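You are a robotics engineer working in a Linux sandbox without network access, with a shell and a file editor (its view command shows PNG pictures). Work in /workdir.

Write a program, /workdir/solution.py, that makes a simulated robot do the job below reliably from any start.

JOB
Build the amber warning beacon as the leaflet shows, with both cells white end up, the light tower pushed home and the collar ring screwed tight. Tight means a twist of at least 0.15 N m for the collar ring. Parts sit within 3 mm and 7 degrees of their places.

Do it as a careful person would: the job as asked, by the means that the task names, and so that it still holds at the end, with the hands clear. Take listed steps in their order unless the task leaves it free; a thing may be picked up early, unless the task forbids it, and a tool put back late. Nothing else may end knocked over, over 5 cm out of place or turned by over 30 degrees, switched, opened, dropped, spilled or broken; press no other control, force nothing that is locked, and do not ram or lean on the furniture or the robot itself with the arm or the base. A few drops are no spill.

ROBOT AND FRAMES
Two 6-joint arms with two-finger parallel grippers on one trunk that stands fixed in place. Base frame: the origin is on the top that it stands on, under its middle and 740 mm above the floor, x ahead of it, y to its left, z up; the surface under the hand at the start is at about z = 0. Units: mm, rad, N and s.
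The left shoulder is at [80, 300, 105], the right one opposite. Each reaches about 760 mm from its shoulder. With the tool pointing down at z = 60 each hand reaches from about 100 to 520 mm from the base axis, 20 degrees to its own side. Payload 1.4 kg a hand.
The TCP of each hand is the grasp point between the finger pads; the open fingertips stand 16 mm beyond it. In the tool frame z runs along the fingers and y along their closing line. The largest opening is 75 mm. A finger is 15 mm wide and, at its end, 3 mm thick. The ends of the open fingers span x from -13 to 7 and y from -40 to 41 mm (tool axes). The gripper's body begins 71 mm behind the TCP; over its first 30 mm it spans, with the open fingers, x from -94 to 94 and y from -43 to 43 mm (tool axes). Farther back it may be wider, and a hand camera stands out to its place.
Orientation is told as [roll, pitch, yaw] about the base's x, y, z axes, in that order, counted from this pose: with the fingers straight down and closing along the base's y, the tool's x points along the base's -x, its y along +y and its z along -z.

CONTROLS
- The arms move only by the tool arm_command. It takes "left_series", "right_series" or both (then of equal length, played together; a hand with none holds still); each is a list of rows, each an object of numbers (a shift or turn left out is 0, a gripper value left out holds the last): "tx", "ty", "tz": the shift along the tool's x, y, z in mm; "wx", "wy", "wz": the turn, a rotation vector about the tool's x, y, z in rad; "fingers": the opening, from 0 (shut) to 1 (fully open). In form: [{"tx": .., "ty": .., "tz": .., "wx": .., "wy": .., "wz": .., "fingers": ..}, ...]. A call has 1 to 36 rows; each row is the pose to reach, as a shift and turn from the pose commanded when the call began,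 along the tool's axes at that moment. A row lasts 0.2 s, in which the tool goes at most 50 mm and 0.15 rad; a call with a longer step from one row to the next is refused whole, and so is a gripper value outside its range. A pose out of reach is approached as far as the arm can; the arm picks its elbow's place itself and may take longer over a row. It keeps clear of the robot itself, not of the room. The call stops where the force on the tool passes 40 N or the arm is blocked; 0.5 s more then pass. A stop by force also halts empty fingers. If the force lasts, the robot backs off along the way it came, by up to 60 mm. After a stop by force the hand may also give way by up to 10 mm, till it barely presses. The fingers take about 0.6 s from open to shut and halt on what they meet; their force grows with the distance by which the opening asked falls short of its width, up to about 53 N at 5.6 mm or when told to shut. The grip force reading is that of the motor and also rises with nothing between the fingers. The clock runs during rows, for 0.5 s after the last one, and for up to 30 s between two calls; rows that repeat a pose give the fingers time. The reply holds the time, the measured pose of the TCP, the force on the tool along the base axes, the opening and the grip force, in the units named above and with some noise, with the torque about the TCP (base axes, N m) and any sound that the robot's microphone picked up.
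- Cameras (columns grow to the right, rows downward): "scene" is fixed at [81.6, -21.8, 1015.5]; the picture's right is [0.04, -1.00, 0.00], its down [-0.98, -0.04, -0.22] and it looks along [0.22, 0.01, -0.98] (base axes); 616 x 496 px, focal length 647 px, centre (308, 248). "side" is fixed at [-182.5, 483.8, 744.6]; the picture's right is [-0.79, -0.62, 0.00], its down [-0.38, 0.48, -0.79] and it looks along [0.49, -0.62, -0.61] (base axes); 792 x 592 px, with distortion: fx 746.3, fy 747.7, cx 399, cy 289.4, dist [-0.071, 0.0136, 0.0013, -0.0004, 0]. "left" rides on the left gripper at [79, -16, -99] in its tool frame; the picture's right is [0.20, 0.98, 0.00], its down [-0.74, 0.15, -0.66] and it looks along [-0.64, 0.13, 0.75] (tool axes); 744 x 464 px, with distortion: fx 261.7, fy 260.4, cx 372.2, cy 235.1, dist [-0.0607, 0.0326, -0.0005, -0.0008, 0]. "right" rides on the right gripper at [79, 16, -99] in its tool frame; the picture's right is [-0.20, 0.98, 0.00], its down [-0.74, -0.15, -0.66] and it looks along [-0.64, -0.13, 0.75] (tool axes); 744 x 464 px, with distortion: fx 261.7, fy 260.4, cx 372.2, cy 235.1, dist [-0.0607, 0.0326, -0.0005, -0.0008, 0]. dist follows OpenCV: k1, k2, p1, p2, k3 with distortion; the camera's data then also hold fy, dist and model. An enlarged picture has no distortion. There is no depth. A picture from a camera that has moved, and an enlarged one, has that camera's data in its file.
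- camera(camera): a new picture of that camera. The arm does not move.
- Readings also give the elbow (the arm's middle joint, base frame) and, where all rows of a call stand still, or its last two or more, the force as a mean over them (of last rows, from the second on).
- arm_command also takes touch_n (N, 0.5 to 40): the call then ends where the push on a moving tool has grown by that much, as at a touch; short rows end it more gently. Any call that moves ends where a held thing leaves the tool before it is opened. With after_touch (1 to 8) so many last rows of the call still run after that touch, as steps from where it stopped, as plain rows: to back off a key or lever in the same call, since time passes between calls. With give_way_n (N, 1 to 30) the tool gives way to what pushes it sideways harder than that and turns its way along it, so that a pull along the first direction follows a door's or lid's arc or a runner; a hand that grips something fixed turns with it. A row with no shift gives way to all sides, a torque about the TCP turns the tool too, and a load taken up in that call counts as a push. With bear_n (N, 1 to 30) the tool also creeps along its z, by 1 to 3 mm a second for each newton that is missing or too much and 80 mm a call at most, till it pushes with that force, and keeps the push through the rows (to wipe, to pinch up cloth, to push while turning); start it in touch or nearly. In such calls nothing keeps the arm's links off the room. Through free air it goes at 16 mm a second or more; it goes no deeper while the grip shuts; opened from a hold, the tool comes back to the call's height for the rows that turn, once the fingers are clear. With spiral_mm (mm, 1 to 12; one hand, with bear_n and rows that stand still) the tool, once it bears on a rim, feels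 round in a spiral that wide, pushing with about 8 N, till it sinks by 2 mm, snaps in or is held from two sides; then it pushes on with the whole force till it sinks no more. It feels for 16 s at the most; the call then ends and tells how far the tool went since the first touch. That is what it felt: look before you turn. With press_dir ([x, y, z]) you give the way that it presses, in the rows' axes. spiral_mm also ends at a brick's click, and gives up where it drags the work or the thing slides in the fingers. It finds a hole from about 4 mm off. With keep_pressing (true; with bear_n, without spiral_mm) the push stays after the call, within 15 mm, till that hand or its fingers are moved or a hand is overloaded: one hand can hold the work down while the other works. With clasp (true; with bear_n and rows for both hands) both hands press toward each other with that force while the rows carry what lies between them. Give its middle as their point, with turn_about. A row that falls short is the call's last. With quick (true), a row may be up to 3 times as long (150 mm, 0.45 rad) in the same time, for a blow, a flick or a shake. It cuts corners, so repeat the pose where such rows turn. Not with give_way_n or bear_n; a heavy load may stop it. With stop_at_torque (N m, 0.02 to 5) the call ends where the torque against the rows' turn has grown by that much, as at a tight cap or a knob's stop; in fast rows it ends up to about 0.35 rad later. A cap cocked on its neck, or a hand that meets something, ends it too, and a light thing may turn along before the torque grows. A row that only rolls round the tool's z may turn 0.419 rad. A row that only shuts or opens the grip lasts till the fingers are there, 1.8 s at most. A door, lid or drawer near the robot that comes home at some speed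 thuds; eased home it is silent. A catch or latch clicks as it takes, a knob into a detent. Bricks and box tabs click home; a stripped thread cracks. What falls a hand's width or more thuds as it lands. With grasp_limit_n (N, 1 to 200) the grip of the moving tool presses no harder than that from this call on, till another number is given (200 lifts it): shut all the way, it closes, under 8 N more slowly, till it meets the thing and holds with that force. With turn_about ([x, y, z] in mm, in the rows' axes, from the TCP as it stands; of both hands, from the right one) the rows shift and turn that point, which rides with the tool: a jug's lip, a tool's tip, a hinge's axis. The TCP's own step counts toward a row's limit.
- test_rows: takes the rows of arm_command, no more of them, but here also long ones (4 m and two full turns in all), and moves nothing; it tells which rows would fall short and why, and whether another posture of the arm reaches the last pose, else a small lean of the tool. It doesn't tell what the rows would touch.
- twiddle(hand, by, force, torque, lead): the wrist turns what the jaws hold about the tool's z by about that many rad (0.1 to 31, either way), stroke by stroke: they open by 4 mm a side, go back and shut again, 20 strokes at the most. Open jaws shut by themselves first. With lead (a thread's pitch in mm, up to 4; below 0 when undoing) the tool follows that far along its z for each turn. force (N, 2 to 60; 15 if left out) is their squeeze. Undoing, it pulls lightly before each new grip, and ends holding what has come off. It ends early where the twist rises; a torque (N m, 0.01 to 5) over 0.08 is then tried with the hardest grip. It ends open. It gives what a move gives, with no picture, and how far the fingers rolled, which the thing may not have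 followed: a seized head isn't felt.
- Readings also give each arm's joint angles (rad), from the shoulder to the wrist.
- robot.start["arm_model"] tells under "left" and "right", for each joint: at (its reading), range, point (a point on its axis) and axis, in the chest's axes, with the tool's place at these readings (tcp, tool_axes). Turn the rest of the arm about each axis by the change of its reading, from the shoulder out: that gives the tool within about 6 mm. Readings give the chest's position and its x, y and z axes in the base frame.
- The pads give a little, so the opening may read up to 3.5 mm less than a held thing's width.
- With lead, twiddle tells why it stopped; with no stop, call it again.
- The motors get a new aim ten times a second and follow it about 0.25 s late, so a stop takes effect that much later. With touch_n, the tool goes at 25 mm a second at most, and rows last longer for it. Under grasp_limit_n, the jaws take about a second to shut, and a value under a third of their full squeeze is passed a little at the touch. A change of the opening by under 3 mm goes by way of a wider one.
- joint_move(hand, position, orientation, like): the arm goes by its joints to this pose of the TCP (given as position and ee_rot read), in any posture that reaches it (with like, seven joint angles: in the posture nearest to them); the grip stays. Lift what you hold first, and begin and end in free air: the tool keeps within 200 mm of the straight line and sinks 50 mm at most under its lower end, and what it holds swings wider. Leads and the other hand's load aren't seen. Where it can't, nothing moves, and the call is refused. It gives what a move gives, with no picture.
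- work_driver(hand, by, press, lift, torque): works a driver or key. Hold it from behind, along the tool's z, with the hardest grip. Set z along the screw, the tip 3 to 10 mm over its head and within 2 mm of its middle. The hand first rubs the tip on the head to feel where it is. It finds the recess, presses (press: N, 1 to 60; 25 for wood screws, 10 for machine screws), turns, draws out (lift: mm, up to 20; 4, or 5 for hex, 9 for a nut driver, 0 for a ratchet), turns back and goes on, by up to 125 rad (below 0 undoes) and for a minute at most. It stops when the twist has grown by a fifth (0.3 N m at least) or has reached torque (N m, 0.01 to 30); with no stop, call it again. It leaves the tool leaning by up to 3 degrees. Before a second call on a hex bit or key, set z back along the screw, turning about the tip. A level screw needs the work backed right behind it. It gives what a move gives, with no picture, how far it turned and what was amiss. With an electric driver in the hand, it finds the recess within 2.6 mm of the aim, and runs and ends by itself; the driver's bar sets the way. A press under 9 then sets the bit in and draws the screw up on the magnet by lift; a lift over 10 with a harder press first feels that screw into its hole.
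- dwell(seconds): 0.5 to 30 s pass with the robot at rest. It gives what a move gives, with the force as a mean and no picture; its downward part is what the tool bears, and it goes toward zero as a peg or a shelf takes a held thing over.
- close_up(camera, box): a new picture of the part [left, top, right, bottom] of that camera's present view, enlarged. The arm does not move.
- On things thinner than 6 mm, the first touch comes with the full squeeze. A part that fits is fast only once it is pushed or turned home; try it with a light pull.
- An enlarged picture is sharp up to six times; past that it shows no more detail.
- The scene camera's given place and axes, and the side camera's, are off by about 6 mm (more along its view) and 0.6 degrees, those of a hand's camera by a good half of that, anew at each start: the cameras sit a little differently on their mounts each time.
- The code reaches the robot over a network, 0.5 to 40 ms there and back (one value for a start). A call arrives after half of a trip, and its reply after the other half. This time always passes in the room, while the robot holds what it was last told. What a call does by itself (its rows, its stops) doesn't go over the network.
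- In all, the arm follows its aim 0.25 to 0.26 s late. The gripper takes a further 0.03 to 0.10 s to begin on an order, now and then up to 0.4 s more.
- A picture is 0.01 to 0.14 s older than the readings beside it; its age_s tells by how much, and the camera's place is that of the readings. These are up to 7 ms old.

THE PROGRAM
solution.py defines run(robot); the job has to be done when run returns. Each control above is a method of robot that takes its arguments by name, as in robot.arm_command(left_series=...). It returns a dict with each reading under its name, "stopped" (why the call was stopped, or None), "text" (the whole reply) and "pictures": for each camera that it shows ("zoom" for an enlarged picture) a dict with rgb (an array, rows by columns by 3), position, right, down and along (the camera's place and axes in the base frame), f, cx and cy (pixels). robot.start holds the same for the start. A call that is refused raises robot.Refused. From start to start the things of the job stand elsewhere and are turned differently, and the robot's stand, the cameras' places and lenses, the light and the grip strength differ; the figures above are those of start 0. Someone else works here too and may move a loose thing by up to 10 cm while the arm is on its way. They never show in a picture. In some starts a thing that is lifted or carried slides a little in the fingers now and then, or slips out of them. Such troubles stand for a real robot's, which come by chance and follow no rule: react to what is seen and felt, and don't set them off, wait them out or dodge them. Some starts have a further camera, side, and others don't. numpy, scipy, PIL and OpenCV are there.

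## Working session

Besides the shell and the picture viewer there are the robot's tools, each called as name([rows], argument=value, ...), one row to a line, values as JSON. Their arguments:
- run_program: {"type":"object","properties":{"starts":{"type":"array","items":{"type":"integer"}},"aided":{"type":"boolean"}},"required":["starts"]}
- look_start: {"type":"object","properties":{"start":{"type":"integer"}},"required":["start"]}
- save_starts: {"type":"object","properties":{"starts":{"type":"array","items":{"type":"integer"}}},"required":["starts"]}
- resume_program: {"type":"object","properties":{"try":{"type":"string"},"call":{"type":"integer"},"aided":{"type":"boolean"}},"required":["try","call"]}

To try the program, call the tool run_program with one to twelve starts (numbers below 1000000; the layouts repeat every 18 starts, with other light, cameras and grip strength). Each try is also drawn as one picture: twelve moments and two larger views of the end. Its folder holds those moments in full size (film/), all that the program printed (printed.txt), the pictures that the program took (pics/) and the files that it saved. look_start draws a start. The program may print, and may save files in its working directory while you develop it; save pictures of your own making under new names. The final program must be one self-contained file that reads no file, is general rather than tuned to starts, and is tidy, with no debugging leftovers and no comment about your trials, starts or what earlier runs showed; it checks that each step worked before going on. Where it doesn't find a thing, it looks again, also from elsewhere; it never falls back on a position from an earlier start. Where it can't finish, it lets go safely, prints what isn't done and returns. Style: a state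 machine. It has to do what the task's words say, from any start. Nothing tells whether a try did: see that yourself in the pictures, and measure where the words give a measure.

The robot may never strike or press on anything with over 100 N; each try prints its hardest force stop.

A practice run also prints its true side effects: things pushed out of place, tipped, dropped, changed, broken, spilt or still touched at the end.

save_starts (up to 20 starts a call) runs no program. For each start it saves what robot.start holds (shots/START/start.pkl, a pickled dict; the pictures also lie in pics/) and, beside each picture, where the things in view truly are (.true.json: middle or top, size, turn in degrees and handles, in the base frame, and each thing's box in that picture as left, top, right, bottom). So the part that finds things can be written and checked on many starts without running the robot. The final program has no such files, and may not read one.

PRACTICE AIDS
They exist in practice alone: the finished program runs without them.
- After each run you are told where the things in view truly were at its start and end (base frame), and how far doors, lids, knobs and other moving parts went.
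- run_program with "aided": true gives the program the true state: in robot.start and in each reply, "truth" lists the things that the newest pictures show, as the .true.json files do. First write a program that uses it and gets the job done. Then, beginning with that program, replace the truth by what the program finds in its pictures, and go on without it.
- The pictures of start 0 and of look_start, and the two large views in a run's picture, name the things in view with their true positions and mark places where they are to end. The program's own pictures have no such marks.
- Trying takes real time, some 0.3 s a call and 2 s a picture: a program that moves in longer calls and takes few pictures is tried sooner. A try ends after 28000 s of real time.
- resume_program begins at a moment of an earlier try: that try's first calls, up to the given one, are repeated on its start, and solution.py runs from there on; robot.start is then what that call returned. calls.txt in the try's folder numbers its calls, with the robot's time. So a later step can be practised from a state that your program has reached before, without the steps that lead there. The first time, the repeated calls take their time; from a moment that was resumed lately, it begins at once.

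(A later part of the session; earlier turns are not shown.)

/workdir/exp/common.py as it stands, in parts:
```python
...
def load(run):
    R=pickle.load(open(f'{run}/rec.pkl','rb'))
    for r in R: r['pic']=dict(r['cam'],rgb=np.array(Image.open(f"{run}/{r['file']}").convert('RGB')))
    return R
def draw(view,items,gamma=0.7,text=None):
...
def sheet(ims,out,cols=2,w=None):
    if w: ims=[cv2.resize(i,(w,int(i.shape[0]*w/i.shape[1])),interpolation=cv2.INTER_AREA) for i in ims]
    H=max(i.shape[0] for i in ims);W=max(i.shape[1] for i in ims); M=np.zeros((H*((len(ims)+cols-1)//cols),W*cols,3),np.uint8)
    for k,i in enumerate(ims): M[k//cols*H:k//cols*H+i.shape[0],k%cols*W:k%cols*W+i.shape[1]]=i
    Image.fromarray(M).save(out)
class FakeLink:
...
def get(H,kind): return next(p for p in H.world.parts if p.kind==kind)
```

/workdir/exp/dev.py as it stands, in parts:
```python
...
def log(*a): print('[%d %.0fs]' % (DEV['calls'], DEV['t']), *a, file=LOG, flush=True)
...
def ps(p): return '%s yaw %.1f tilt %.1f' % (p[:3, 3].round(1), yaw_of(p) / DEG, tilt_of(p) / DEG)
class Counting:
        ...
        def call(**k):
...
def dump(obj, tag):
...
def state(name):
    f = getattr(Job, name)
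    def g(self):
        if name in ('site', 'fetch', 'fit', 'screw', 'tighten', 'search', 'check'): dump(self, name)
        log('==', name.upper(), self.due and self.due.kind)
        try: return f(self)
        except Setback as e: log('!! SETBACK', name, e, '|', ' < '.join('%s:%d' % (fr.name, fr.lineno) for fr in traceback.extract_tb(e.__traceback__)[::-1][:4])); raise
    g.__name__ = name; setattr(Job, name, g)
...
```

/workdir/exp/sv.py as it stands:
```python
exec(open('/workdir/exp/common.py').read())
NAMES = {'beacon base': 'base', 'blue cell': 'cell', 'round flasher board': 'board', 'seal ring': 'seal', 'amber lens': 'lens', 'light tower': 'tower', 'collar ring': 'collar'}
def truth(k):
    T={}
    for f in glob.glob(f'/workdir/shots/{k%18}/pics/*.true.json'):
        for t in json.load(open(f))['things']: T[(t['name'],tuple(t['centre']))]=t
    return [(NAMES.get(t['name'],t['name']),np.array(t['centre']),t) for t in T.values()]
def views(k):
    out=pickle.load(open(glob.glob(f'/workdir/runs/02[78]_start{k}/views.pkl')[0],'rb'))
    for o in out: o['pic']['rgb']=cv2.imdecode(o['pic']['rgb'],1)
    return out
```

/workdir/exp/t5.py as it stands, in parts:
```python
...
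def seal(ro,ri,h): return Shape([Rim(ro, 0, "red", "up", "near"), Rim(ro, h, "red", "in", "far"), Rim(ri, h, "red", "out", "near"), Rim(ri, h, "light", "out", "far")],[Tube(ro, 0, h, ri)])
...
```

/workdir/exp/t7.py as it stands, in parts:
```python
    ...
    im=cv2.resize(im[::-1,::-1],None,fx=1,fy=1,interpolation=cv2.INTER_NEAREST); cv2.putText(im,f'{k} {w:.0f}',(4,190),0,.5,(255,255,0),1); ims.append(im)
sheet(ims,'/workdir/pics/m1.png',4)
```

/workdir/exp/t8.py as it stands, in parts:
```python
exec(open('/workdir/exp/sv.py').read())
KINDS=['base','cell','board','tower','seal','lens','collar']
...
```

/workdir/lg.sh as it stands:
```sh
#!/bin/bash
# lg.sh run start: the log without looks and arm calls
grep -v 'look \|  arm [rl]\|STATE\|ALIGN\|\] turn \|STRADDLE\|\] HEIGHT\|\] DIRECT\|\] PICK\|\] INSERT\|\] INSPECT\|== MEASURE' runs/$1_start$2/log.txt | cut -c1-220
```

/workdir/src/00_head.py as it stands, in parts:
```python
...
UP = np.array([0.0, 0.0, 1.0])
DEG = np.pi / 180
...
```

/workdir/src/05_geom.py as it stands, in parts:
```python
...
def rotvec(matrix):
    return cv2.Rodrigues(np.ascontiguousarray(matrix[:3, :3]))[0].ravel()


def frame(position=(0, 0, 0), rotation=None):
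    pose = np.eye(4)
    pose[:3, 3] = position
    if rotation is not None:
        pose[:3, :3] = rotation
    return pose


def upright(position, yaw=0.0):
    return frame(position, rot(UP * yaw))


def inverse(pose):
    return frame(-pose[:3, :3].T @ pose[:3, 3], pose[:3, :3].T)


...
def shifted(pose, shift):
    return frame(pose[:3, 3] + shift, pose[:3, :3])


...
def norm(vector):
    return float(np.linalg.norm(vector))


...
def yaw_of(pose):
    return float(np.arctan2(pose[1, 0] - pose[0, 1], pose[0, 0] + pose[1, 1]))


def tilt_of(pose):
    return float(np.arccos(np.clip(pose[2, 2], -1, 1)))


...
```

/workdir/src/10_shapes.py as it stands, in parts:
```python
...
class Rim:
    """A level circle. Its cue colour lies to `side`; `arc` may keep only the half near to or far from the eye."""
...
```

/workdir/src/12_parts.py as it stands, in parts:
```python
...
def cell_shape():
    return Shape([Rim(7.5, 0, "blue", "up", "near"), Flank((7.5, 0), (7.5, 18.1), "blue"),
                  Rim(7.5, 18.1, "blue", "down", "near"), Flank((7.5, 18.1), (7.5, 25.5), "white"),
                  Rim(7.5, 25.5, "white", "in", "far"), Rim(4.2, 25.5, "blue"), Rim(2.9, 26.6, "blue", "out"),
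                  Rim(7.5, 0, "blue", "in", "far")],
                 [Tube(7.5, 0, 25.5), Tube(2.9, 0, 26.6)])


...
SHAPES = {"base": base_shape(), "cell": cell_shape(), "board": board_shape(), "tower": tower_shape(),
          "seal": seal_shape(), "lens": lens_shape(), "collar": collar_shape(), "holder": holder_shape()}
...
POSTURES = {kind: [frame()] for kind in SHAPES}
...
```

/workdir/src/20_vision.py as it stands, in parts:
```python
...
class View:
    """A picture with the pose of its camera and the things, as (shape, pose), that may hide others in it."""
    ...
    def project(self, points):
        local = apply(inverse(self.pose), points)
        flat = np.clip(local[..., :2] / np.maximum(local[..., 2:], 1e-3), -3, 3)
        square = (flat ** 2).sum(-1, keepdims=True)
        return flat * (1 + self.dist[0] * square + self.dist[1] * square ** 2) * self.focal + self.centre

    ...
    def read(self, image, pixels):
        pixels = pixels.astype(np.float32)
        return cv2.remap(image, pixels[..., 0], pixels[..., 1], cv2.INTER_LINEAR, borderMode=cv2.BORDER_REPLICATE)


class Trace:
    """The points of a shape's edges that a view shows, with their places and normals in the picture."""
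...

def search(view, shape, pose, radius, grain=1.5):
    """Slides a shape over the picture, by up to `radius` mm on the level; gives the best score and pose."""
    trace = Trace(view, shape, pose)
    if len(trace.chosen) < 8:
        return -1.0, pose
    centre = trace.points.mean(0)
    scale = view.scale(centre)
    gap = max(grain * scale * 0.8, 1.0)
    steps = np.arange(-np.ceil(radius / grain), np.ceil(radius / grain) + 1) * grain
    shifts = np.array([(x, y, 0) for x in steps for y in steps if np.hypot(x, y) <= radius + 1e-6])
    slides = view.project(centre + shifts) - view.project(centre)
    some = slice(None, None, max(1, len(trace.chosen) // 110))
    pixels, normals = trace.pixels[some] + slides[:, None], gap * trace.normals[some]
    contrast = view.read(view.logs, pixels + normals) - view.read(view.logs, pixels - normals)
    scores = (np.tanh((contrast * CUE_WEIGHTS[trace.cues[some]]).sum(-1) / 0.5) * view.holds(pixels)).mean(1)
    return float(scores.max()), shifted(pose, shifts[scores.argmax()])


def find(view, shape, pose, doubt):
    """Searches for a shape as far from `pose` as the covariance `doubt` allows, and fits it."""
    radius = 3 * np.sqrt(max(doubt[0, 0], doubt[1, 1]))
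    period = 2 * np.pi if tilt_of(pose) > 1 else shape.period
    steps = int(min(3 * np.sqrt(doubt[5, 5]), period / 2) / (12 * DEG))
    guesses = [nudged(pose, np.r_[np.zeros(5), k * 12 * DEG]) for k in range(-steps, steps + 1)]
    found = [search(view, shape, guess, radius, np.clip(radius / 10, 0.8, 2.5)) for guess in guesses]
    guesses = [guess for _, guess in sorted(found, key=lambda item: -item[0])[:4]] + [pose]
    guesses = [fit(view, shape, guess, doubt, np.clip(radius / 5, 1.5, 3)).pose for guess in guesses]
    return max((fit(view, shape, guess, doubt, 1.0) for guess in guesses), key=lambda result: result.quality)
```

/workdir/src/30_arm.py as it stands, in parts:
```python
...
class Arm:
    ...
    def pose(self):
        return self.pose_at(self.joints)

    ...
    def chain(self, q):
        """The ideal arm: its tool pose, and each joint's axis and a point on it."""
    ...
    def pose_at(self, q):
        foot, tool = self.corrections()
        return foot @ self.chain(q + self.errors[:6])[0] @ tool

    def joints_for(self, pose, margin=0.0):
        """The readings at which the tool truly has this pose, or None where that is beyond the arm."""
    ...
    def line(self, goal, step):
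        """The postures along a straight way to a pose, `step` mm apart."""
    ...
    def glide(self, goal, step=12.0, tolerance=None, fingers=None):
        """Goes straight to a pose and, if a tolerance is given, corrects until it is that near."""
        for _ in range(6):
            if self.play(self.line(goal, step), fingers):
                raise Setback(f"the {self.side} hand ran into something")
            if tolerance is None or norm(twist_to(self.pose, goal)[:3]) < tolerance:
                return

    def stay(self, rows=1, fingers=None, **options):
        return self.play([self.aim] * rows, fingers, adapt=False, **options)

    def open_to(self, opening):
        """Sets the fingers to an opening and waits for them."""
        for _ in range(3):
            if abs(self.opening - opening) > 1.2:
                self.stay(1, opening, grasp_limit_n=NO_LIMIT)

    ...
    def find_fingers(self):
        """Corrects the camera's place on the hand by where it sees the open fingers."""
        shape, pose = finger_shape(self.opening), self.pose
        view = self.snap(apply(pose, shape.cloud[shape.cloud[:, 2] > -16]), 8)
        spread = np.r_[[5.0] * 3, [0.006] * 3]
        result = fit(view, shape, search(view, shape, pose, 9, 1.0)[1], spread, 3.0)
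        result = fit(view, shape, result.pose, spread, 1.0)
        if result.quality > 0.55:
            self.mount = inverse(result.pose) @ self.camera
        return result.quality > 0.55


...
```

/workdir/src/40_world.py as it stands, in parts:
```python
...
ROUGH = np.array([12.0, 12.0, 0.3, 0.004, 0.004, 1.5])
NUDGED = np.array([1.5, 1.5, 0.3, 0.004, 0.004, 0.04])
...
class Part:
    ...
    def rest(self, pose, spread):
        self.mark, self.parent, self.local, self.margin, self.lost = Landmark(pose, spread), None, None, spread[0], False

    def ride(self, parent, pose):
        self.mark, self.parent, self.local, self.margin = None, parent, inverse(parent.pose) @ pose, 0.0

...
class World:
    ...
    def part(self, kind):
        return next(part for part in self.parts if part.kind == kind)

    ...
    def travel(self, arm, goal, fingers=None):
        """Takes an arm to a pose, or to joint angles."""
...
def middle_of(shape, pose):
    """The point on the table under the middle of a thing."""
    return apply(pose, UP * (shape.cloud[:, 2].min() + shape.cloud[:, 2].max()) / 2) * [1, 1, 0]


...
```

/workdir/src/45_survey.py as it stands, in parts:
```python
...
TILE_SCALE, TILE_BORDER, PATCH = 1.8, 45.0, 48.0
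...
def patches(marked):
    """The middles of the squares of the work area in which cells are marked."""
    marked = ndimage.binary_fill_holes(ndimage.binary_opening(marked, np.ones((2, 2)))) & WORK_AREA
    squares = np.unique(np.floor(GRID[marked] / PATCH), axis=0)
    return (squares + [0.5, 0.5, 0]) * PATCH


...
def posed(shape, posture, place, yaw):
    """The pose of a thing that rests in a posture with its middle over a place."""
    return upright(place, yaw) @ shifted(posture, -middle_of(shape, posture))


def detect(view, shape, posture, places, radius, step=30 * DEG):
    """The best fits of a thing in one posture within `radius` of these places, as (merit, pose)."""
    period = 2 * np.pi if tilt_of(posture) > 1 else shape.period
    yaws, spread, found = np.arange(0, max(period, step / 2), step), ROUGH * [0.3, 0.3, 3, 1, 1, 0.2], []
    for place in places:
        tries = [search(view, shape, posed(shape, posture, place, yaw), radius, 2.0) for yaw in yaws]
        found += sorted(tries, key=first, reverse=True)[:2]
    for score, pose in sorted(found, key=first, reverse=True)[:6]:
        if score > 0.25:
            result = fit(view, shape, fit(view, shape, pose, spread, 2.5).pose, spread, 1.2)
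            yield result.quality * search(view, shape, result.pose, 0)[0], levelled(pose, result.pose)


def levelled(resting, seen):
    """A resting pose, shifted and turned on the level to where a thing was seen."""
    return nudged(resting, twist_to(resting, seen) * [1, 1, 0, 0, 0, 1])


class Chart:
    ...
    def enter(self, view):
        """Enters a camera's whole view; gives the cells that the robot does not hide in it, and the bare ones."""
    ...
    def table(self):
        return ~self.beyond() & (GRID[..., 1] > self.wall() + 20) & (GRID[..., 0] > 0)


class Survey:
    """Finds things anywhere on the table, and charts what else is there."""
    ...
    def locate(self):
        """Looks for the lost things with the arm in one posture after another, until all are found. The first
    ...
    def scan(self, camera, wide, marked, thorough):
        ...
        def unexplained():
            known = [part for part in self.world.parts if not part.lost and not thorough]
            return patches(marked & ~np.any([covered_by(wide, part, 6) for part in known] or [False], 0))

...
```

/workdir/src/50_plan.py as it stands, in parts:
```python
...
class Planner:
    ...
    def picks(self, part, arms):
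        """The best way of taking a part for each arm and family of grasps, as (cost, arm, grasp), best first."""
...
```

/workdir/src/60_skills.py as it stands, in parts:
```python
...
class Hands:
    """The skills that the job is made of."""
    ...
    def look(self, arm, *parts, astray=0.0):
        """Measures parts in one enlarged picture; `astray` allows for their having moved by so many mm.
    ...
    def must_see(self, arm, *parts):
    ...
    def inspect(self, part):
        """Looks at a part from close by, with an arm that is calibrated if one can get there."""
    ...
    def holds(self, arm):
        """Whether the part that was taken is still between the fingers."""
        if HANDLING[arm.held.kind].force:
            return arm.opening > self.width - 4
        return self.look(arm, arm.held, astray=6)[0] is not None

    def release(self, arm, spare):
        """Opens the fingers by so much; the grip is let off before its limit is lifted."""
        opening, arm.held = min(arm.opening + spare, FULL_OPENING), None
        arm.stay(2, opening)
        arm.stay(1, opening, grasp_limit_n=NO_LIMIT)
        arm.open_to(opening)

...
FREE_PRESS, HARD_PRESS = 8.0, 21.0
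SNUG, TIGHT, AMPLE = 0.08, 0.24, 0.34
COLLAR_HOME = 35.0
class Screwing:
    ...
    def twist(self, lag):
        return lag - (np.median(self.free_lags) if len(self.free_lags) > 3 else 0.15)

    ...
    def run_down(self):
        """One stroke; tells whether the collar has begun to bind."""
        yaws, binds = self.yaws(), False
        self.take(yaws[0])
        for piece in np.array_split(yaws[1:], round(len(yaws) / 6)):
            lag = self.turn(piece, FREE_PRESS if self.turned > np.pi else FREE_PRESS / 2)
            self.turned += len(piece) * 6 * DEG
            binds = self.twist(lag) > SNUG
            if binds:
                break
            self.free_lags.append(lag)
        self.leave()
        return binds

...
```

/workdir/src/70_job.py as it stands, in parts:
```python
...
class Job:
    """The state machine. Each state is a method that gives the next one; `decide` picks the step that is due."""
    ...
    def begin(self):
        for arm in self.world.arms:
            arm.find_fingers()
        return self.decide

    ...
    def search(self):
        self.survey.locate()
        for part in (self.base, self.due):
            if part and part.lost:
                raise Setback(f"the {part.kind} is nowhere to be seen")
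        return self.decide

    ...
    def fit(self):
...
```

```bash
cd /workdir && ./lg.sh 029 0 | head -120; ls runs/029_start0 | head -40; ls runs/029_start0/pics | head -40
```

```text
[0 0s] FIND_FINGERS
[1 0s] find_fingers => True cpu 0.1
[1 0s] FIND_FINGERS
[2 0s] find_fingers => True cpu 0.1
[2 0s] == SEARCH cell
[10 0s] scan scene cpu 32 found [('base', 433, -109, 0.48), ('cell', 454, -29, 0.5), ('board', 434, 112, 0.64), ('tower', 404, -204, 0.78), ('seal', 277, 46, 0.92), ('lens', 322, -99, 0.61)] lost ['cell', 'collar']
[17 34s] scan scene cpu 6 found [] lost ['cell', 'collar']
[25 44s] scan scene cpu 7 found [('collar', 270, -202, 0.39)] lost ['cell']
[33 55s] scan side cpu 1 found [('cell', 164, -2, 0.65)] lost []
[36 60s] CALIBRATE right base
[60 101s] == SITE cell
[60 101s] SITE 
[60 101s] site => ('right', (np.float64(0.0), 0), 0.0, '[ 340. -180.    0.] yaw -6.8 tilt 0.1') cpu 20.3
[74 138s] PUT_DOWN right 
[82 146s] == FETCH cell
[82 146s] direct => (np.float64(0.66), ('right', 0, 3, False)) cpu 0.5
[97 161s] == FIT cell
[111 181s] == CHECK cell
[112 181s] == FETCH cell
[112 181s] direct => (np.float64(1.6), ('right', 0, 7, False)) cpu 1.8
[128 198s] == FIT cell
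[148 219s] == CHECK cell
[149 219s] == FETCH board
[149 219s] direct => (np.float64(1.36), ('right', (3, -24), 0, False)) cpu 0.1
[167 236s] == FIT board
[189 259s] == CHECK board
[190 259s] == FETCH tower
[190 259s] direct => (np.float64(3.81), ('right', (1, 12), 3, False)) cpu 0.0
[190 259s] STAGED tower
[190 259s] staged => ('right', (1, 12), 0.0, '[ 385.  -240.     6.7] yaw 8.5 tilt 90.0') cpu 0.1
[201 270s] PUT_DOWN right 
[209 283s] == FETCH tower
[209 283s] direct => (np.float64(1.27), ('right', (0, -24), 3, False)) cpu 0.1
[222 300s] == FIT tower
[236 322s] PRESS_HOME right tower
[242 328s] press_home => True cpu 0.0
[245 333s] == CHECK tower
[246 333s] == FETCH seal
[246 333s] direct => (np.float64(0.11), ('right', 0, 8.2, False)) cpu 0.9
[257 350s] !! SETBACK fetch the right hand ran into something | glide:755 < pick:1683 < g:2191 < carry_out:2030
[257 350s] == RECOVER seal
[259 351s] !! SETBACK recover the right hand ran into something | glide:755 < rise:773 < withdraw:1715 < recover:2107
[259 351s] == RECOVER seal
[261 352s] == FIT seal
[264 355s] !! SETBACK fit the seal is not where it was expected | must_see:1640 < target:1735 < align:1740 < g:2191
[264 355s] == RECOVER seal
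[268 360s] == CHECK seal
[270 360s] !! SETBACK check the seal is not where it was expected | must_see:1640 < check:2065 < g:2240
[270 360s] == RECOVER seal
[271 363s] == SEARCH seal
[276 363s] scan scene cpu 2 found [] lost ['seal']
[284 368s] scan scene cpu 1 found [] lost ['seal']
[292 373s] scan scene cpu 2 found [] lost ['seal']
[299 378s] scan side cpu 1 found [('seal', 270, 46, 0.96)] lost []
[302 384s] == FETCH seal
[302 384s] direct => (np.float64(0.11), ('right', 0, 8.2, False)) cpu 0.8
[317 398s] !! SETBACK fetch the right hand ran into something | glide:755 < pick:1683 < g:2191 < carry_out:2030
[317 398s] == RECOVER seal
[319 399s] !! SETBACK recover the right hand ran into something | glide:755 < rise:773 < withdraw:1715 < recover:2107
[319 399s] == RECOVER seal
[321 400s] == FIT seal
[344 424s] CENTRE_SEAL right
[362 444s] == CHECK seal
[363 444s] == FETCH lens
[363 444s] direct => (np.float64(0.27), ('right', 0, 0, False)) cpu 0.5
[380 463s] == FIT lens
[392 479s] == CHECK lens
[393 479s] == FETCH collar
[393 479s] direct => (np.float64(0.95), ('right', 0, 1, False)) cpu 0.4
[404 495s] == FIT collar
[432 528s] == CHECK collar
[433 528s] == SCREW None
[451 554s] height => 39.7 turned 234 cpu 0.8
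[451 554s] == SCREW None
[466 574s] height => 39.4 turned 270 cpu 0.9
[490 621s] !! SETBACK screw the collar binds before it is home | screw:2081 < g:2240
[490 621s] == RECOVER None
[491 623s] == SCREW None
[514 649s] height => 39.9 turned 234 cpu 0.9
[514 649s] == SCREW None
[533 678s] height => 38.6 turned 468 cpu 0.8
[533 678s] == SCREW None
[551 705s] height => 37.4 turned 702 cpu 0.8
[551 705s] == SCREW None
[569 733s] height => 35.9 turned 936 cpu 0.9
[569 733s] == SCREW None
[586 758s] height => 35.1 turned 1110 cpu 0.7
[586 758s] == TIGHTEN None
[586 758s] TIGHTEN
[606 779s] tighten => 0.3669424281840043 cpu 0.6
[607 779s] height => 34.8 turned 1110 cpu 0.8
[607 779s] == FINISH None
[609 784s] END cpu 190
calls.txt
film
film.png
log.txt
my
pics
printed.txt
rec.pkl
solution.py
state_111.pkl
state_112.pkl
state_128.pkl
state_148.pkl
state_149.pkl
state_167.pkl
state_189.pkl
state_190.pkl
state_2.pkl
state_209.pkl
state_222.pkl
state_245.pkl
state_246.pkl
state_261.pkl
state_268.pkl
state_271.pkl
state_302.pkl
state_321.pkl
state_362.pkl
state_363.pkl
state_380.pkl
state_392.pkl
state_393.pkl
state_404.pkl
state_432.pkl
state_433.pkl
state_451.pkl
state_491.pkl
state_514.pkl
state_533.pkl
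state_551.pkl
000_left.json
000_left.png
000_right.json
000_right.png
000_scene.json
000_scene.png
000_side.json
000_side.png
001_zoom.json
001_zoom.png
002_zoom.json
002_zoom.png
003_scene.json
003_scene.png
004_zoom.json
004_zoom.png
005_zoom.json
005_zoom.png
006_zoom.json
006_zoom.png
007_zoom.json
007_zoom.png
008_zoom.json
008_zoom.png
009_zoom.json
009_zoom.png
010_zoom.json
010_zoom.png
011_side.json
011_side.png
014_scene.json
014_scene.png
015_zoom.json
015_zoom.png
016_zoom.json
016_zoom.png
017_zoom.json
017_zoom.png
018_zoom.json
018_zoom.png
```

```bash
cd /workdir && cat exp/s1.py; cat exp/t9.py; head -30 runs/029_start0/calls.txt | cut -c1-200
```

```text
def run(robot):
    link=Link(Counting(robot)); H=Hands(link); arm=H.arms[0]; out=[]
    def keep(tag,pic): out.append(dict(tag=tag,pic={k:(cv2.imencode('.png',v)[1] if k=='rgb' else v) for k,v in pic.items()},reply={k:v for k,v in link.reply.items() if k not in('pictures','truth')}))
    def tiles(cam,wide):
        v=View(wide); c=np.array([280,-150,0.]); zoom=np.clip(1.8/v.scale(c),1,5.9); size=v.size/zoom; step=size-70*v.scale(c)
        px=v.project(GRID[(GRID[...,0]>50)&(GRID[...,0]<500)&(GRID[...,1]<200)&(GRID[...,1]>-520)]); px=px[v.holds(px)]
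        lo,hi=px.min(0),px.max(0); n=np.ceil((hi-lo-size)/step).astype(int)+1
        for a in np.linspace(lo[0],hi[0]-size[0],n[0]):
            for b in np.linspace(lo[1],hi[1]-size[1],n[1]):
                if ((px>[a,b]+size*.15)&(px<[a,b]+size*.85)).all(1).any(): keep(cam+'_tile',link.close_up(cam,[a,b,a+size[0],b+size[1]]))
    for cam in ('scene','side','right'):
        if cam in robot.start['pictures']: keep(cam,robot.start['pictures'][cam])
    tiles('scene',robot.start['pictures']['scene'])
    for k,(sw,r) in enumerate(((50,260),(0,170))):
        T=upright(arm.foot*[1,1,0],sw*DEG)@frame([r,0,150],TOOL_DOWN); q=arm.joints_for(T)
        if k==0: arm.sweep([arm.joints_for(frame([340,-300,150],TOOL_DOWN)),q])
        else: arm.sweep([q])
        if k==0:
            w=link.camera('scene'); keep('scene',w); tiles('scene',w)
            if 'side' in robot.start['pictures']: keep('side',link.camera('side'))
        keep('right',link.camera('right'))
        for a in (60,312): keep('right_tile',link.close_up('right',[a,0,a+372,232]))
    pickle.dump(out,open('views.pkl','wb'))
import pickle,numpy as np
D=[r for k in range(18) for r in pickle.load(open(f'/tmp/det{k}.pkl','rb'))]
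for kind in ['base','cell','board','tower','seal','lens','collar']:
    R=[r for r in D if r[2]==kind]; best={}
    for r in R:
        key=(r[0],r[1],int(r[8]//60),int(r[9]//60)) if r[3]>=22 or kind=='cell' else (r[0],r[1])
        if key not in best or r[4]*r[6]>best[key][4]*best[key][6]: best[key]=r
    tr=sorted([r for r in best.values() if r[3]<22],key=lambda r:r[4]*r[6]); fa=sorted([r for r in best.values() if r[3]>=22],key=lambda r:-r[4]*r[6])
    f=lambda r:'%d:%.2f/%.2f'%(r[0],r[4],r[6])
    print(kind,len(tr),'median %.2f/%.2f'%(np.median([r[4] for r in tr]),np.median([r[6] for r in tr])),'err %.0f %.0f'%(np.median([r[3] for r in tr]),max(r[3] for r in tr)),'\n  worst true',*map(f,tr[:9]),'\n  best false',*[f(r)+'@%d,%d'%r[8:10] for r in fa[:5]])
1 0.1 s close_up
2 0.2 s close_up
3 0.3 s camera
4 0.5 s close_up
5 0.6 s close_up
6 0.6 s close_up
7 0.7 s close_up
8 0.7 s close_up
9 0.7 s close_up
10 0.8 s close_up
11 30.8 s camera
12 34.4 s arm_command
13 34.5 s camera
14 34.7 s close_up
15 34.8 s close_up
16 34.8 s close_up
17 34.9 s close_up
18 40.8 s camera
19 44.1 s arm_command
20 44.1 s camera
21 44.4 s close_up
22 44.4 s close_up
23 44.5 s close_up
24 44.5 s close_up
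25 44.5 s close_up
26 51.6 s camera
27 55.2 s arm_command
28 55.2 s camera
29 55.4 s camera
30 55.7 s close_up
```

```bash
cd /workdir && cat runs/029_start0/pics/004_zoom.json; echo; cat > /tmp/t.py <<'E'
exec(open('/workdir/exp/sv.py').read())
def pic(run,n):
    f=glob.glob(f'/workdir/runs/{run}/pics/{n:03d}_*.png')[0]; d=json.load(open(f[:-4]+'.json')); d['rgb']=np.array(Image.open(f).convert('RGB')); return d
J=state('/workdir/runs/029_start0/state_2.pkl') if 0 else None
link=FakeLink(0); H=Hands(link); S=Survey(link,H.world)
w=View(pic('029_start0',3)); clear,bare=S.chart.enter(w)
marked=clear&~bare&S.chart.table()
P=patches(marked); print(len(P)); print(P[:,:2].astype(int).tolist())
img=np.zeros(marked.shape+(3,),np.uint8); img[clear]=(60,60,60); img[bare]=(0,110,0); img[marked]=(255,0,0); img[~S.chart.table()]//=2
img=cv2.resize(img[::-1,::-1],None,fx=2,fy=2,interpolation=0)
sheet([img,w.rgb.astype(np.uint8)],'/workdir/pics/m1.png',2)
E
python /tmp/t.py
```

```text
{"position": [81.6, -21.8, 1015.5], "right": [0.0391, -0.9992, 0.0], "down": [-0.9754, -0.0381, -0.2171], "along": [0.2169, 0.0085, -0.9761], "f": 1888.4, "cx": 248.2, "cy": 347.2, "age_s": 0.031}
47
[[24, -24], [24, 24], [72, -24], [72, 24], [168, -24], [168, 24], [264, -216], [264, -168], [264, 24], [264, 72], [264, 264], [264, 312], [264, 360], [312, -216], [312, -120], [312, -72], [312, 24], [312, 72], [312, 264], [312, 312], [312, 360], [360, -120], [360, -72], [360, 24], [360, 72], [360, 264], [360, 312], [360, 360], [408, -360], [408, -312], [408, -216], [408, -168], [408, -120], [408, -72], [408, 24], [408, 72], [408, 120], [408, 264], [408, 312], [408, 360], [456, -120], [456, -72], [456, -24], [456, 120], [456, 264], [456, 312], [456, 360]]
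```

View /workdir/pics/m1.png

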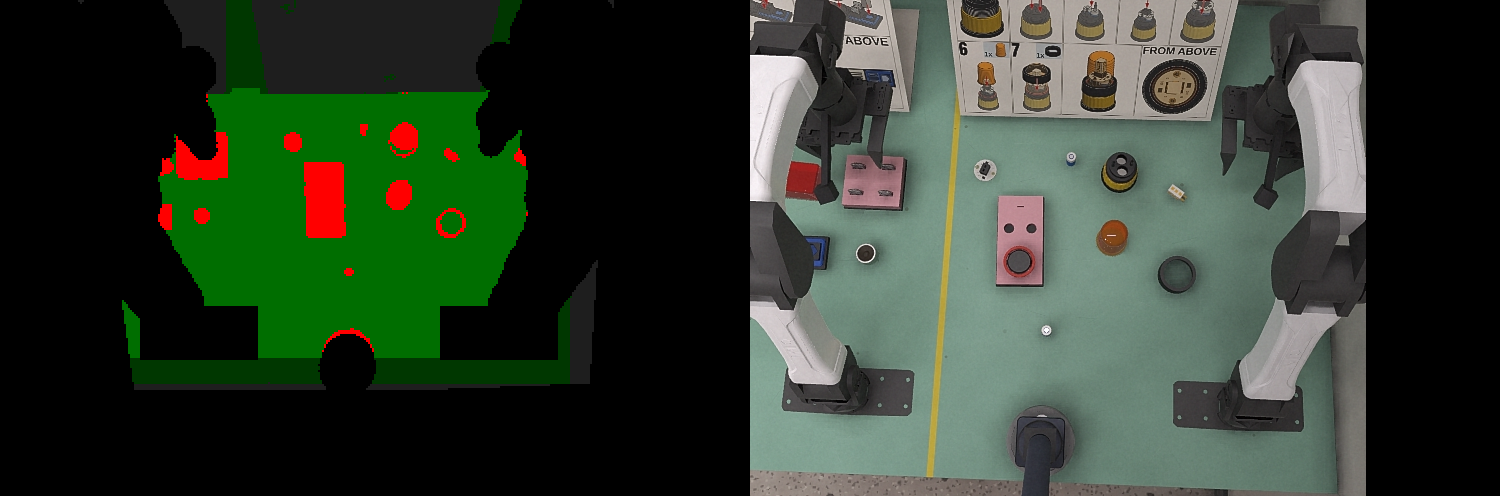

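```bash
cd /workdir && cat >> exp/sv.py <<'E'
def pic(run,n):
    f=glob.glob(f'/workdir/runs/{run}/pics/{n:03d}_*.png')[0]; d=json.load(open(f[:-4]+'.json')); d['rgb']=np.array(Image.open(f).convert('RGB')); return d
E
cat > /tmp/t.py <<'E'
exec(open('/workdir/exp/sv.py').read())
w=View(pic('029_start0',3)); ims=[]
for kind,P in (('cell',[168,-24,0]),('collar',[264,-216,0])):
  for n in range(4,11):
    v=View(pic('029_start0',n),w.pose); P=np.array(P,float)
    if v.holds(v.project(P),40):
        r=sorted(detect(v,SHAPES[kind],frame(),[P],35),key=first); print(n,kind,[(round(m,2),p[:3,3].round(1)) for m,p in r], search(v,SHAPES[kind],frame(P),35,2.0)[0])
        p=r[-1][1] if r else search(v,SHAPES[kind],frame(P),35,2.0)[1]
        u=v.project(p[:3,3]+10*UP).astype(int); v2=v
        im=draw(v,[(SHAPES[kind],p)]); h=30 if kind=='cell' else 70
        ims+= [cv2.resize(i[u[1]-h:u[1]+h,u[0]-h:u[0]+h],(400,400),interpolation=cv2.INTER_CUBIC) for i in (im,v.rgb.astype(np.uint8))]
sheet(ims,'/workdir/pics/m1.png',4)
E
python /tmp/t.py
```

```text
6 cell [(np.float64(0.23), array([172.5,  -0.6,   0. ]))] 0.2881186306476593
7 collar [(np.float64(0.15), array([ 266.4, -197.8,    0. ]))] 0.5374902486801147
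```

View /workdir/pics/m1.png

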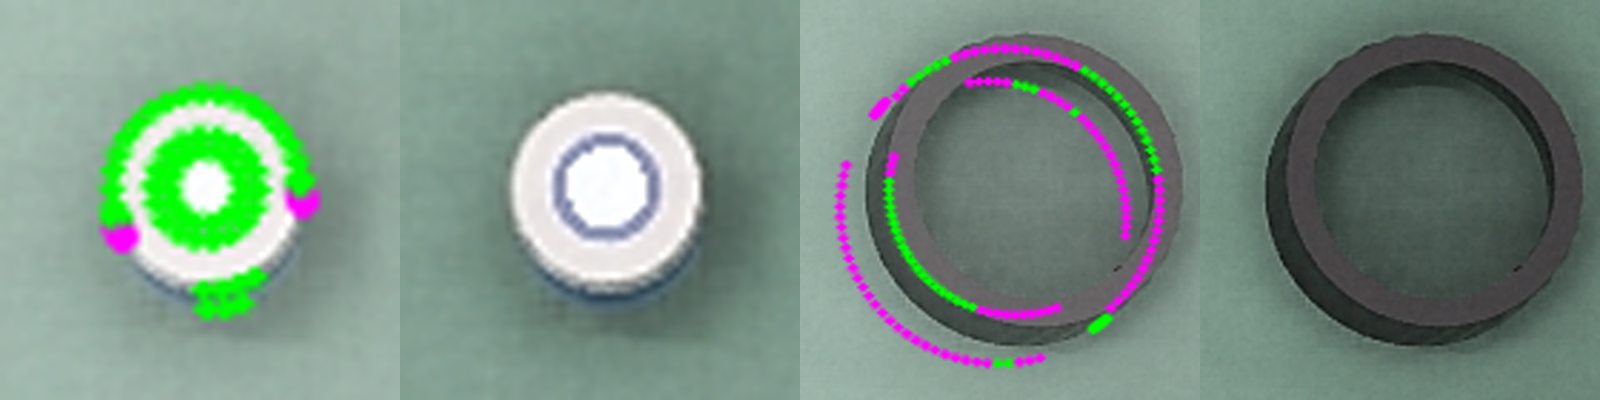

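```bash
cd /workdir && cat > /tmp/t.py <<'E'
exec(open('/workdir/exp/sv.py').read())
w=View(pic('029_start0',3)); v=View(pic('029_start0',7),w.pose); sh=SHAPES['collar']
for P in ([264,-216,0],[264,-168,0],[312,-216,0]):
    s,p=search(v,sh,frame(P),35,2.0); print(P,s,p[:3,3])
    spread=ROUGH*[0.3,0.3,3,1,1,0.2]
    r=fit(v,sh,p,spread,2.5); print('  ',r.quality,r.pose[:3,3]); r=fit(v,sh,r.pose,spread,1.2); print('  ',r.quality,r.pose[:3,3])
G=np.array([[search(v,sh,frame([x,y,0]),0,2.0)[0] for y in range(-214,-190,2)] for x in range(262,286,2)]); print(G)
E
python /tmp/t.py
```

```text
[264, -216, 0] 0.5374902486801147 [ 266. -198.    0.]
   0.3374233128834356 [ 266.4  -197.77   -0.04]
   0.3374233128834356 [ 266.41 -197.77   -0.08]
[264, -168, 0] 0.5283786058425903 [ 266. -198.    0.]
   0.3374233128834356 [ 266.4  -197.77   -0.04]
   0.3374233128834356 [ 266.41 -197.77   -0.08]
[312, -216, 0] 0.10563135147094727 [ 278. -210.    0.]
   0.12195121951219512 [ 278.85 -210.13    0.  ]
   0.13414634146341464 [ 278.95 -210.19   -0.  ]
[[-0.02 -0.02 -0.01  0.06  0.17  0.24  0.24  0.16  0.14  0.02 -0.05 -0.03]
 [-0.01  0.01  0.05  0.21  0.38  0.44  0.41  0.49  0.45  0.2   0.01 -0.02]
 [-0.02  0.02  0.15  0.29  0.38  0.38  0.35  0.48  0.54  0.29  0.01 -0.07]
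 [-0.02  0.07  0.18  0.22  0.26  0.39  0.51  0.33  0.39  0.28  0.05  0.  ]
 [ 0.04  0.12  0.11  0.07  0.11  0.33  0.49  0.33  0.32  0.3   0.11  0.05]
 [ 0.08  0.11  0.03  0.02  0.1   0.11  0.2   0.25  0.29  0.21  0.08  0.04]
 [ 0.05  0.05  0.01  0.    0.05 -0.01  0.05  0.16  0.18  0.12  0.04  0.02]
 [ 0.02  0.09  0.09  0.02 -0.06 -0.04  0.03  0.1   0.09  0.06  0.02 -0.  ]
 [ 0.1   0.13  0.11  0.03 -0.01 -0.    0.02  0.03  0.04  0.02  0.   -0.  ]
 [ 0.09  0.09  0.06  0.02  0.03  0.04  0.02  0.01  0.02  0.01  0.    0.  ]
 [ 0.05  0.05  0.04  0.02  0.05  0.03 -0.01  0.    0.01  0.01  0.01  0.01]
 [ 0.05  0.05  0.03  0.03  0.05  0.01 -0.01 -0.01 -0.   -0.    0.    0.  ]]
```

```bash
cd /workdir && python - <<'E'
import re
def sub(f,a,b,n=1):
    s=open(f).read(); assert s.count(a)>=1,(f,a); open(f,'w').write(s.replace(a,b) if n==0 else s.replace(a,b,n))
sub('src/20_vision.py','''def search(view, shape, pose, radius, grain=1.5):
    """Slides a shape over the picture, by up to `radius` mm on the level; gives the best score and pose."""
    trace = Trace(view, shape, pose)
    if len(trace.chosen) < 8:
        return -1.0, pose
''','''def search(view, shape, pose, radius, grain=1.5):
    """Slides a shape over the picture, by up to `radius` mm on the level; gives the best few (score, pose)."""
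    trace = Trace(view, shape, pose)
    if len(trace.chosen) < 8:
        return [(-1.0, pose)]
''')
sub('src/20_vision.py','''    return float(scores.max()), shifted(pose, shifts[scores.argmax()])
''','''    peaks = []
    while len(peaks) < 3 and scores.max() > -1:
        best = shifts[scores.argmax()]
        peaks.append((float(scores.max()), shifted(pose, best)))
        scores[np.linalg.norm(shifts - best, axis=1) < 2.1 * grain] = -1
    return peaks
''')
sub('src/20_vision.py','''    found = [search(view, shape, guess, radius, np.clip(radius / 10, 0.8, 2.5)) for guess in guesses]
    guesses = [guess for _, guess in sorted(found, key=lambda item: -item[0])[:4]] + [pose]
''','''    found = [peak for guess in guesses for peak in search(view, shape, guess, radius, np.clip(radius / 10, 0.8, 2.5))]
    guesses = [guess for _, guess in sorted(found, key=first, reverse=True)[:1 + int(min(radius / 4, 4))]] + [pose]
''')
sub('src/30_arm.py','search(view, shape, pose, 9, 1.0)[1]','search(view, shape, pose, 9, 1.0)[0][1]')
sub('src/45_survey.py','''        tries = [search(view, shape, posed(shape, posture, place, yaw), radius, 2.0) for yaw in yaws]
        found += sorted(tries, key=first, reverse=True)[:2]
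    for score, pose in sorted(found, key=first, reverse=True)[:6]:
        if score > 0.25:
            result = fit(view, shape, fit(view, shape, pose, spread, 2.5).pose, spread, 1.2)
            yield result.quality * search(view, shape, result.pose, 0)[0], levelled(pose, result.pose)
''','''        tries = [peak for yaw in yaws for peak in search(view, shape, posed(shape, posture, place, yaw), radius, 2.0)]
        found += sorted(tries, key=first, reverse=True)[:3]
    for score, pose in sorted(found, key=first, reverse=True)[:10]:
        if score > 0.25:
            result = fit(view, shape, fit(view, shape, pose, spread, 2.5).pose, spread, 1.2)
            yield result.quality * search(view, shape, result.pose, 0)[0][0], levelled(pose, result.pose)
''')
sub('src/45_survey.py','''            known = [part for part in self.world.parts if not part.lost and not thorough]
''','''            known = [part for part in self.world.parts if not (part.lost or thorough or part is self.world.holder)]
''')
sub('src/12_parts.py','Rim(4.2, 25.5, "blue"), Rim(2.9, 26.6, "blue", "out")','Rim(4.2, 25.5, "dark"), Rim(2.9, 26.6, "dark", "out")')
sub('src/60_skills.py','SNUG, TIGHT, AMPLE = 0.08, 0.24, 0.34','SNUG, JAMMED, TIGHT, AMPLE = 0.09, 0.2, 0.24, 0.34')
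sub('src/60_skills.py','binds = self.twist(lag) > SNUG','binds = self.twist(lag) > (SNUG if self.collar.local[2, 3] < COLLAR_HOME + 1.8 else JAMMED)')
E
cat > /tmp/t.py <<'E'
exec(open('/workdir/exp/sv.py').read())
w=View(pic('029_start0',3)); ims=[]
for kind,P in (('cell',[168,-24,0]),('collar',[264,-216,0])):
  for n in range(4,11):
    v=View(pic('029_start0',n),w.pose); P=np.array(P,float)
    if v.holds(v.project(P),40):
        r=sorted(detect(v,SHAPES[kind],frame(),[P],35),key=first); print(n,kind,[(round(m,2),p[:3,3].round(1)) for m,p in r])
E
python /tmp/t.py
cat > exp/e5.py <<'E'
PROCS=[('slow',48.4,200),('fast',48.4,200),('fast',46.5,200),('slow',46,1),('fast',46,1),('quick',47.5,200),('slow',47,3),('fast',48.8,200),('quick',48.4,200),('fast',47,3)]
def run(robot):
    job=Job(Counting(robot)); H=job.hands; arm=H.arms[0]; seal=job.world.part('seal'); link=H.link
    def true():
        return next(([round(x,1) for x in t['centre']] for t in DEV.get('truth',{}).get('things',[]) if 'seal' in t['name']),None) if isinstance(DEV.get('truth'),dict) else next((t['centre'] for t in DEV.get('truth',[]) if 'seal' in t['name']),None)
    def play(path,**k):
        out=[]
        for _ in range(4):
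            s=arm.play(path,**k); out.append('%s z%.1f w%.1f'%('STOP' if s else 'ok',arm.pose[2,3]-z0,arm.opening))
            if not s: break
            path=[q for q in path if arm.pose_at(q)[2,3]>arm.pose[2,3]+0.5] or path[-1:]
        return out
    try:
        job.begin(); job.survey.locate(); H.inspect(seal); H.inspect(job.world.holder)
        cost,_,grasp=H.planner.picks(seal,[arm])[0]; home=seal.pose.copy(); log('GRASP',grasp.family,cost)
        seed=int(os.getcwd().split('start')[-1])
        H.world.travel(arm,shifted(seal.pose@grasp.local,UP*grasp.rise),grasp.opening); arm.open_to(grasp.opening)
        for mode,ask,limit in [PROCS[i] for i in np.random.default_rng(seed).permutation(len(PROCS))]:
            pose,=H.must_see(arm,seal)
            if abs(pose[2,3]-25)>3 or tilt_of(pose)>0.12: log('RES ring is not on its holder',ps(pose)); break
            pose=upright(pose[:3,3],yaw_of(home))
            arm.glide(shifted(pose@grasp.local,UP*4)); pose=upright(H.must_see(arm,seal)[0][:3,3],yaw_of(home))
            arm.glide(pose@grasp.local,step=3,tolerance=0.8); pose,=H.must_see(arm,seal); before=inverse(arm.pose)@pose; z0=arm.pose[2,3]; t0=true()
            arm.stay(2,54.2)
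            s=arm.stay(1,ask,grasp_limit_n=limit); w1=(arm.opening,link.reply['right_gripper_force'],bool(s))
            if s or limit<200: arm.stay(1 if s else 6,ask)
            w2=(arm.opening,link.reply['right_gripper_force'])
            seal.ride(arm,pose); arm.held=seal; H.grip=seal.local; start=arm.pose
            if mode=='slow': r=play(arm.line(shifted(start,UP*22),2))
            elif mode=='fast': r=play([arm.joints_for(shifted(start,UP*40))]*2)
            else:
                q=arm.joints_for(shifted(start,UP*70)) if arm.joints_for(shifted(start,UP*70)) is not None else arm.joints_for(shifted(start,UP*45))
                step=inverse(arm.command)@arm.chain(q-arm.lag)[0]; row=dict(zip(("tx","ty","tz","wx","wy","wz"),map(float,(*step[:3,3],*rotvec(step)))))
                s=link.call('arm_command',right_series=[row,row],quick=True)['stopped']; arm.command=arm.chain(arm.joints-arm.lag)[0] if s else arm.chain(q-arm.lag)[0]
                r=['%s z%.1f w%.1f'%('STOP' if s else 'ok',arm.pose[2,3]-z0,arm.opening)]
                if s: r+=play([q])
            got,=H.look(arm,seal,astray=6); t1=true(); qual=DEV['views'][0][2].quality
            up=t1 is not None and t1[2]-t0[2]>10
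            log('RES',mode,ask,limit,'HELD' if up else 'FAIL','off %.1f'%before[1,3],w1,w2,r,'q %.2f'%qual,'slid %.1f tilt %.1f'%(arm.pose[2,3]-z0-(t1[2]-t0[2]) if t1 else -99,tilt_of(seal.pose)/DEG),'f',link.reply['right_gripper_force'])
            if up:
                for h in (18,9,8,7,6):
                    arm.glide(shifted(upright(pose[:3,3],yaw_of(seal.pose)),UP*h)@inverse(seal.local),step=6); H.look(arm,seal)
                play([arm.joints_for(shifted(arm.pose,-UP*k)) for k in (2,4)])
            H.release(arm,64-arm.opening); seal.rest(home,NUDGED*2); seal.margin=0
            arm.glide(shifted(start,UP*12))
    except Exception: log(traceback.format_exc()); print(traceback.format_exc()[-300:])
E
./build.sh exp/dev.py exp/e5.py; grep -n "truth" exp/*.py | head -5
```

```text
6 cell [(np.float64(0.29), array([172.5,  -0.6,   0. ]))]
7 collar [(np.float64(0.1), array([ 264.2, -201.8,    0. ])), (np.float64(0.15), array([ 266.4, -197.8,    0. ])), (np.float64(0.39), array([ 269.6, -202.3,    0. ]))]
2306 solution.py
exp/dev.py:16:            if 'truth' in r: DEV['truth'] = r['truth']
exp/dev.py:20:                txt = [l for l in r['text'].split('\n') if l and not l.startswith(('left_', 'right_', 'chest', 'time_s', 'truth')) and 'joints allow' not in l]
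exp/e1.py:4:    from_truth(W,0)
exp/e3.py:21:        a,b=H.look(arm,base,part); log('collar',b is not None and ps(inverse(a)@b), ps(a)); log(DEV.get('truth'))
exp/e5.py:5:        return next(([round(x,1) for x in t['centre']] for t in DEV.get('truth',{}).get('things',[]) if 'seal' in t['name']),None) if isinstance(DEV.get('truth'),dict) else next((t['centre'] for t in DEV.get('truth',[]) if 'seal' in t['name']),None)
```

```bash
cd /workdir && cat > /tmp/t.py <<'E'
exec(open('/workdir/exp/sv.py').read())
from multiprocessing import Pool
def job(k):
    V=views(k); T=truth(k); out=[]
    for o in V:
        if o['tag']!='scene_tile': continue
        v=View(o['pic'])
        for kind,c,t in T:
            if kind not in SHAPES or not v.holds(v.project(c),45): continue
            P=(np.floor(c*[1,1,0]/PATCH)+[.5,.5,0])*PATCH
            for other in ({kind,'cell','tower'} ):
                for posture in POSTURES[other][:2]:
                    for m,p in detect(v,SHAPES[other],posture,[P],35):
                        d=norm(middle_of(SHAPES[other],p)-c*[1,1,0]); s=[search(v,SHAPES[other],p,0,g)[0][0] for g in (1.5,1.0,0.7)]
                        out.append((k,kind,other,d,m/max(s[0],1e-3),*s,id(o),tuple(c)))
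    return out
if __name__=='__main__':
    R=sum(Pool(2).map(job,range(18)),[]); pickle.dump(R,open('/tmp/R.pkl','wb'))
E
time python /tmp/t.py; cat > /tmp/u.py <<'E'
import pickle,numpy as np
R=pickle.load(open('/tmp/R.pkl','rb'))
for g in range(3):
  print('grain',g)
  for kind in ['base','cell','board','tower','seal','lens','collar']:
    best={}
    for r in R:
        if r[1]==r[2]==kind and r[3]<20: best[r[0],r[-1]]=max(best.get((r[0],r[-1]),0),r[4]*r[5+g])
    fa=sorted([(round(r[4]*r[5+g],2),r[1]) for r in R if r[2]==kind and r[1]!=kind],reverse=True)[:3]
    print(' ',kind,len(best),np.sort(list(best.values()))[:8].round(2),'med %.2f'%np.median(list(best.values())),[(float(a),b) for a,b in fa])
E
python /tmp/u.py
```

```text
grain 0
  base 17 [0.18 0.27 0.36 0.4  0.43 0.44 0.45 0.45] med 0.48 []
  cell 33 [0.05 0.19 0.27 0.28 0.32 0.33 0.36 0.36] med 0.48 [(0.13, 'base'), (0.13, 'base'), (0.12, 'base')]
  board 16 [0.29 0.4  0.55 0.6  0.61 0.62 0.63 0.63] med 0.63 []
  tower 18 [0.47 0.51 0.52 0.54 0.6  0.61 0.62 0.63] med 0.66 [(0.68, 'cell'), (0.52, 'cell'), (0.51, 'cell')]
  seal 18 [0.85 0.88 0.89 0.89 0.89 0.9  0.9  0.91] med 0.91 []
  lens 18 [0.43 0.45 0.5  0.51 0.55 0.55 0.6  0.62] med 0.67 []
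  collar 18 [0.07 0.14 0.15 0.17 0.39 0.46 0.46 0.48] med 0.56 []
grain 1
  base 17 [0.18 0.26 0.33 0.39 0.39 0.4  0.42 0.43] med 0.43 []
  cell 33 [0.05 0.2  0.31 0.35 0.36 0.37 0.39 0.4 ] med 0.51 [(0.11, 'base'), (0.11, 'base'), (0.11, 'base')]
  board 16 [0.27 0.38 0.53 0.57 0.58 0.59 0.59 0.6 ] med 0.61 []
  tower 18 [0.43 0.46 0.47 0.49 0.54 0.55 0.55 0.58] med 0.60 [(0.62, 'cell'), (0.47, 'cell'), (0.47, 'cell')]
  seal 18 [0.78 0.8  0.81 0.82 0.83 0.83 0.83 0.84] med 0.84 []
  lens 18 [0.38 0.38 0.45 0.45 0.46 0.51 0.53 0.57] med 0.61 []
  collar 18 [0.06 0.13 0.13 0.14 0.38 0.42 0.43 0.44] med 0.53 []
grain 2
  base 17 [0.16 0.23 0.28 0.34 0.36 0.36 0.37 0.38] med 0.38 []
  cell 33 [0.05 0.19 0.3  0.34 0.35 0.36 0.36 0.38] med 0.47 [(0.09, 'base'), (0.09, 'base'), (0.09, 'base')]
  board 16 [0.24 0.35 0.49 0.52 0.53 0.53 0.54 0.56] med 0.56 []
  tower 18 [0.39 0.4  0.41 0.43 0.46 0.47 0.47 0.5 ] med 0.51 [(0.53, 'cell'), (0.4, 'cell'), (0.4, 'cell')]
  seal 18 [0.68 0.68 0.71 0.71 0.72 0.73 0.73 0.74] med 0.74 []
  lens 18 [0.33 0.33 0.38 0.39 0.4  0.46 0.48 0.51] med 0.54 []
  collar 18 [0.04 0.1  0.11 0.12 0.34 0.36 0.38 0.39] med 0.48 []
real	5m3.066s
user	9m52.415s
sys	0m4.949s
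```

```bash
cd /workdir && cat > /tmp/u.py <<'E'
exec(open('/workdir/exp/sv.py').read())
R=pickle.load(open('/tmp/R.pkl','rb')); best={}
for r in R:
    if r[1]==r[2]: best[r[0],r[1],r[-1]]=max(best.get((r[0],r[1],r[-1]),0),r[4]*r[6]*(r[3]<20))
ims=[]
for (k,kind,c),m in best.items():
    if m<0.3:
        c=np.array(c); vs=[View(o['pic']) for o in views(k) if o['tag']=='scene_tile']; vs=[v for v in vs if v.holds(v.project(c),45)]
        v=vs[-1]; P=c*[1,1,0]
        r=max(detect(v,SHAPES[kind],frame(),[P],20),key=first,default=(0,frame(P))); print(k,kind,c,round(m,2),len(vs),r[0])
        im=draw(v,[(SHAPES[kind],r[1])]); u=v.project(c).astype(int); im=np.pad(im,((80,80),(80,80),(0,0)))
        ims.append(cv2.resize(im[u[1]:u[1]+160,u[0]:u[0]+160],(320,320)))
sheet(ims,'/workdir/pics/m1.png',5)
E
python /tmp/u.py
```

```text
1 collar [ 196. -319.   10.] 0.13 2 0
2 cell [ 145. -485.   14.] 0.2 2 0
4 base [ 288. -390.   37.] 0.18 8 0.06072304542544934
4 collar [ 382. -347.   10.] 0.13 2 0.1829228024733694
8 collar [147. -47.  10.] 0.14 2 0.5764423649419438
10 base [ 203. -420.   37.] 0 2 0.3608107479269972
10 collar [ 410. -428.   10.] 0.06 4 0.054541190733780734
10 cell [ 228. -169.   14.] 0.05 2 0.4348918988897994
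17 base [159. -75.  37.] 0.26 8 0.26828921956625595
17 board [ 129. -171.    6.] 0.27 2 0.6498495748168543
```

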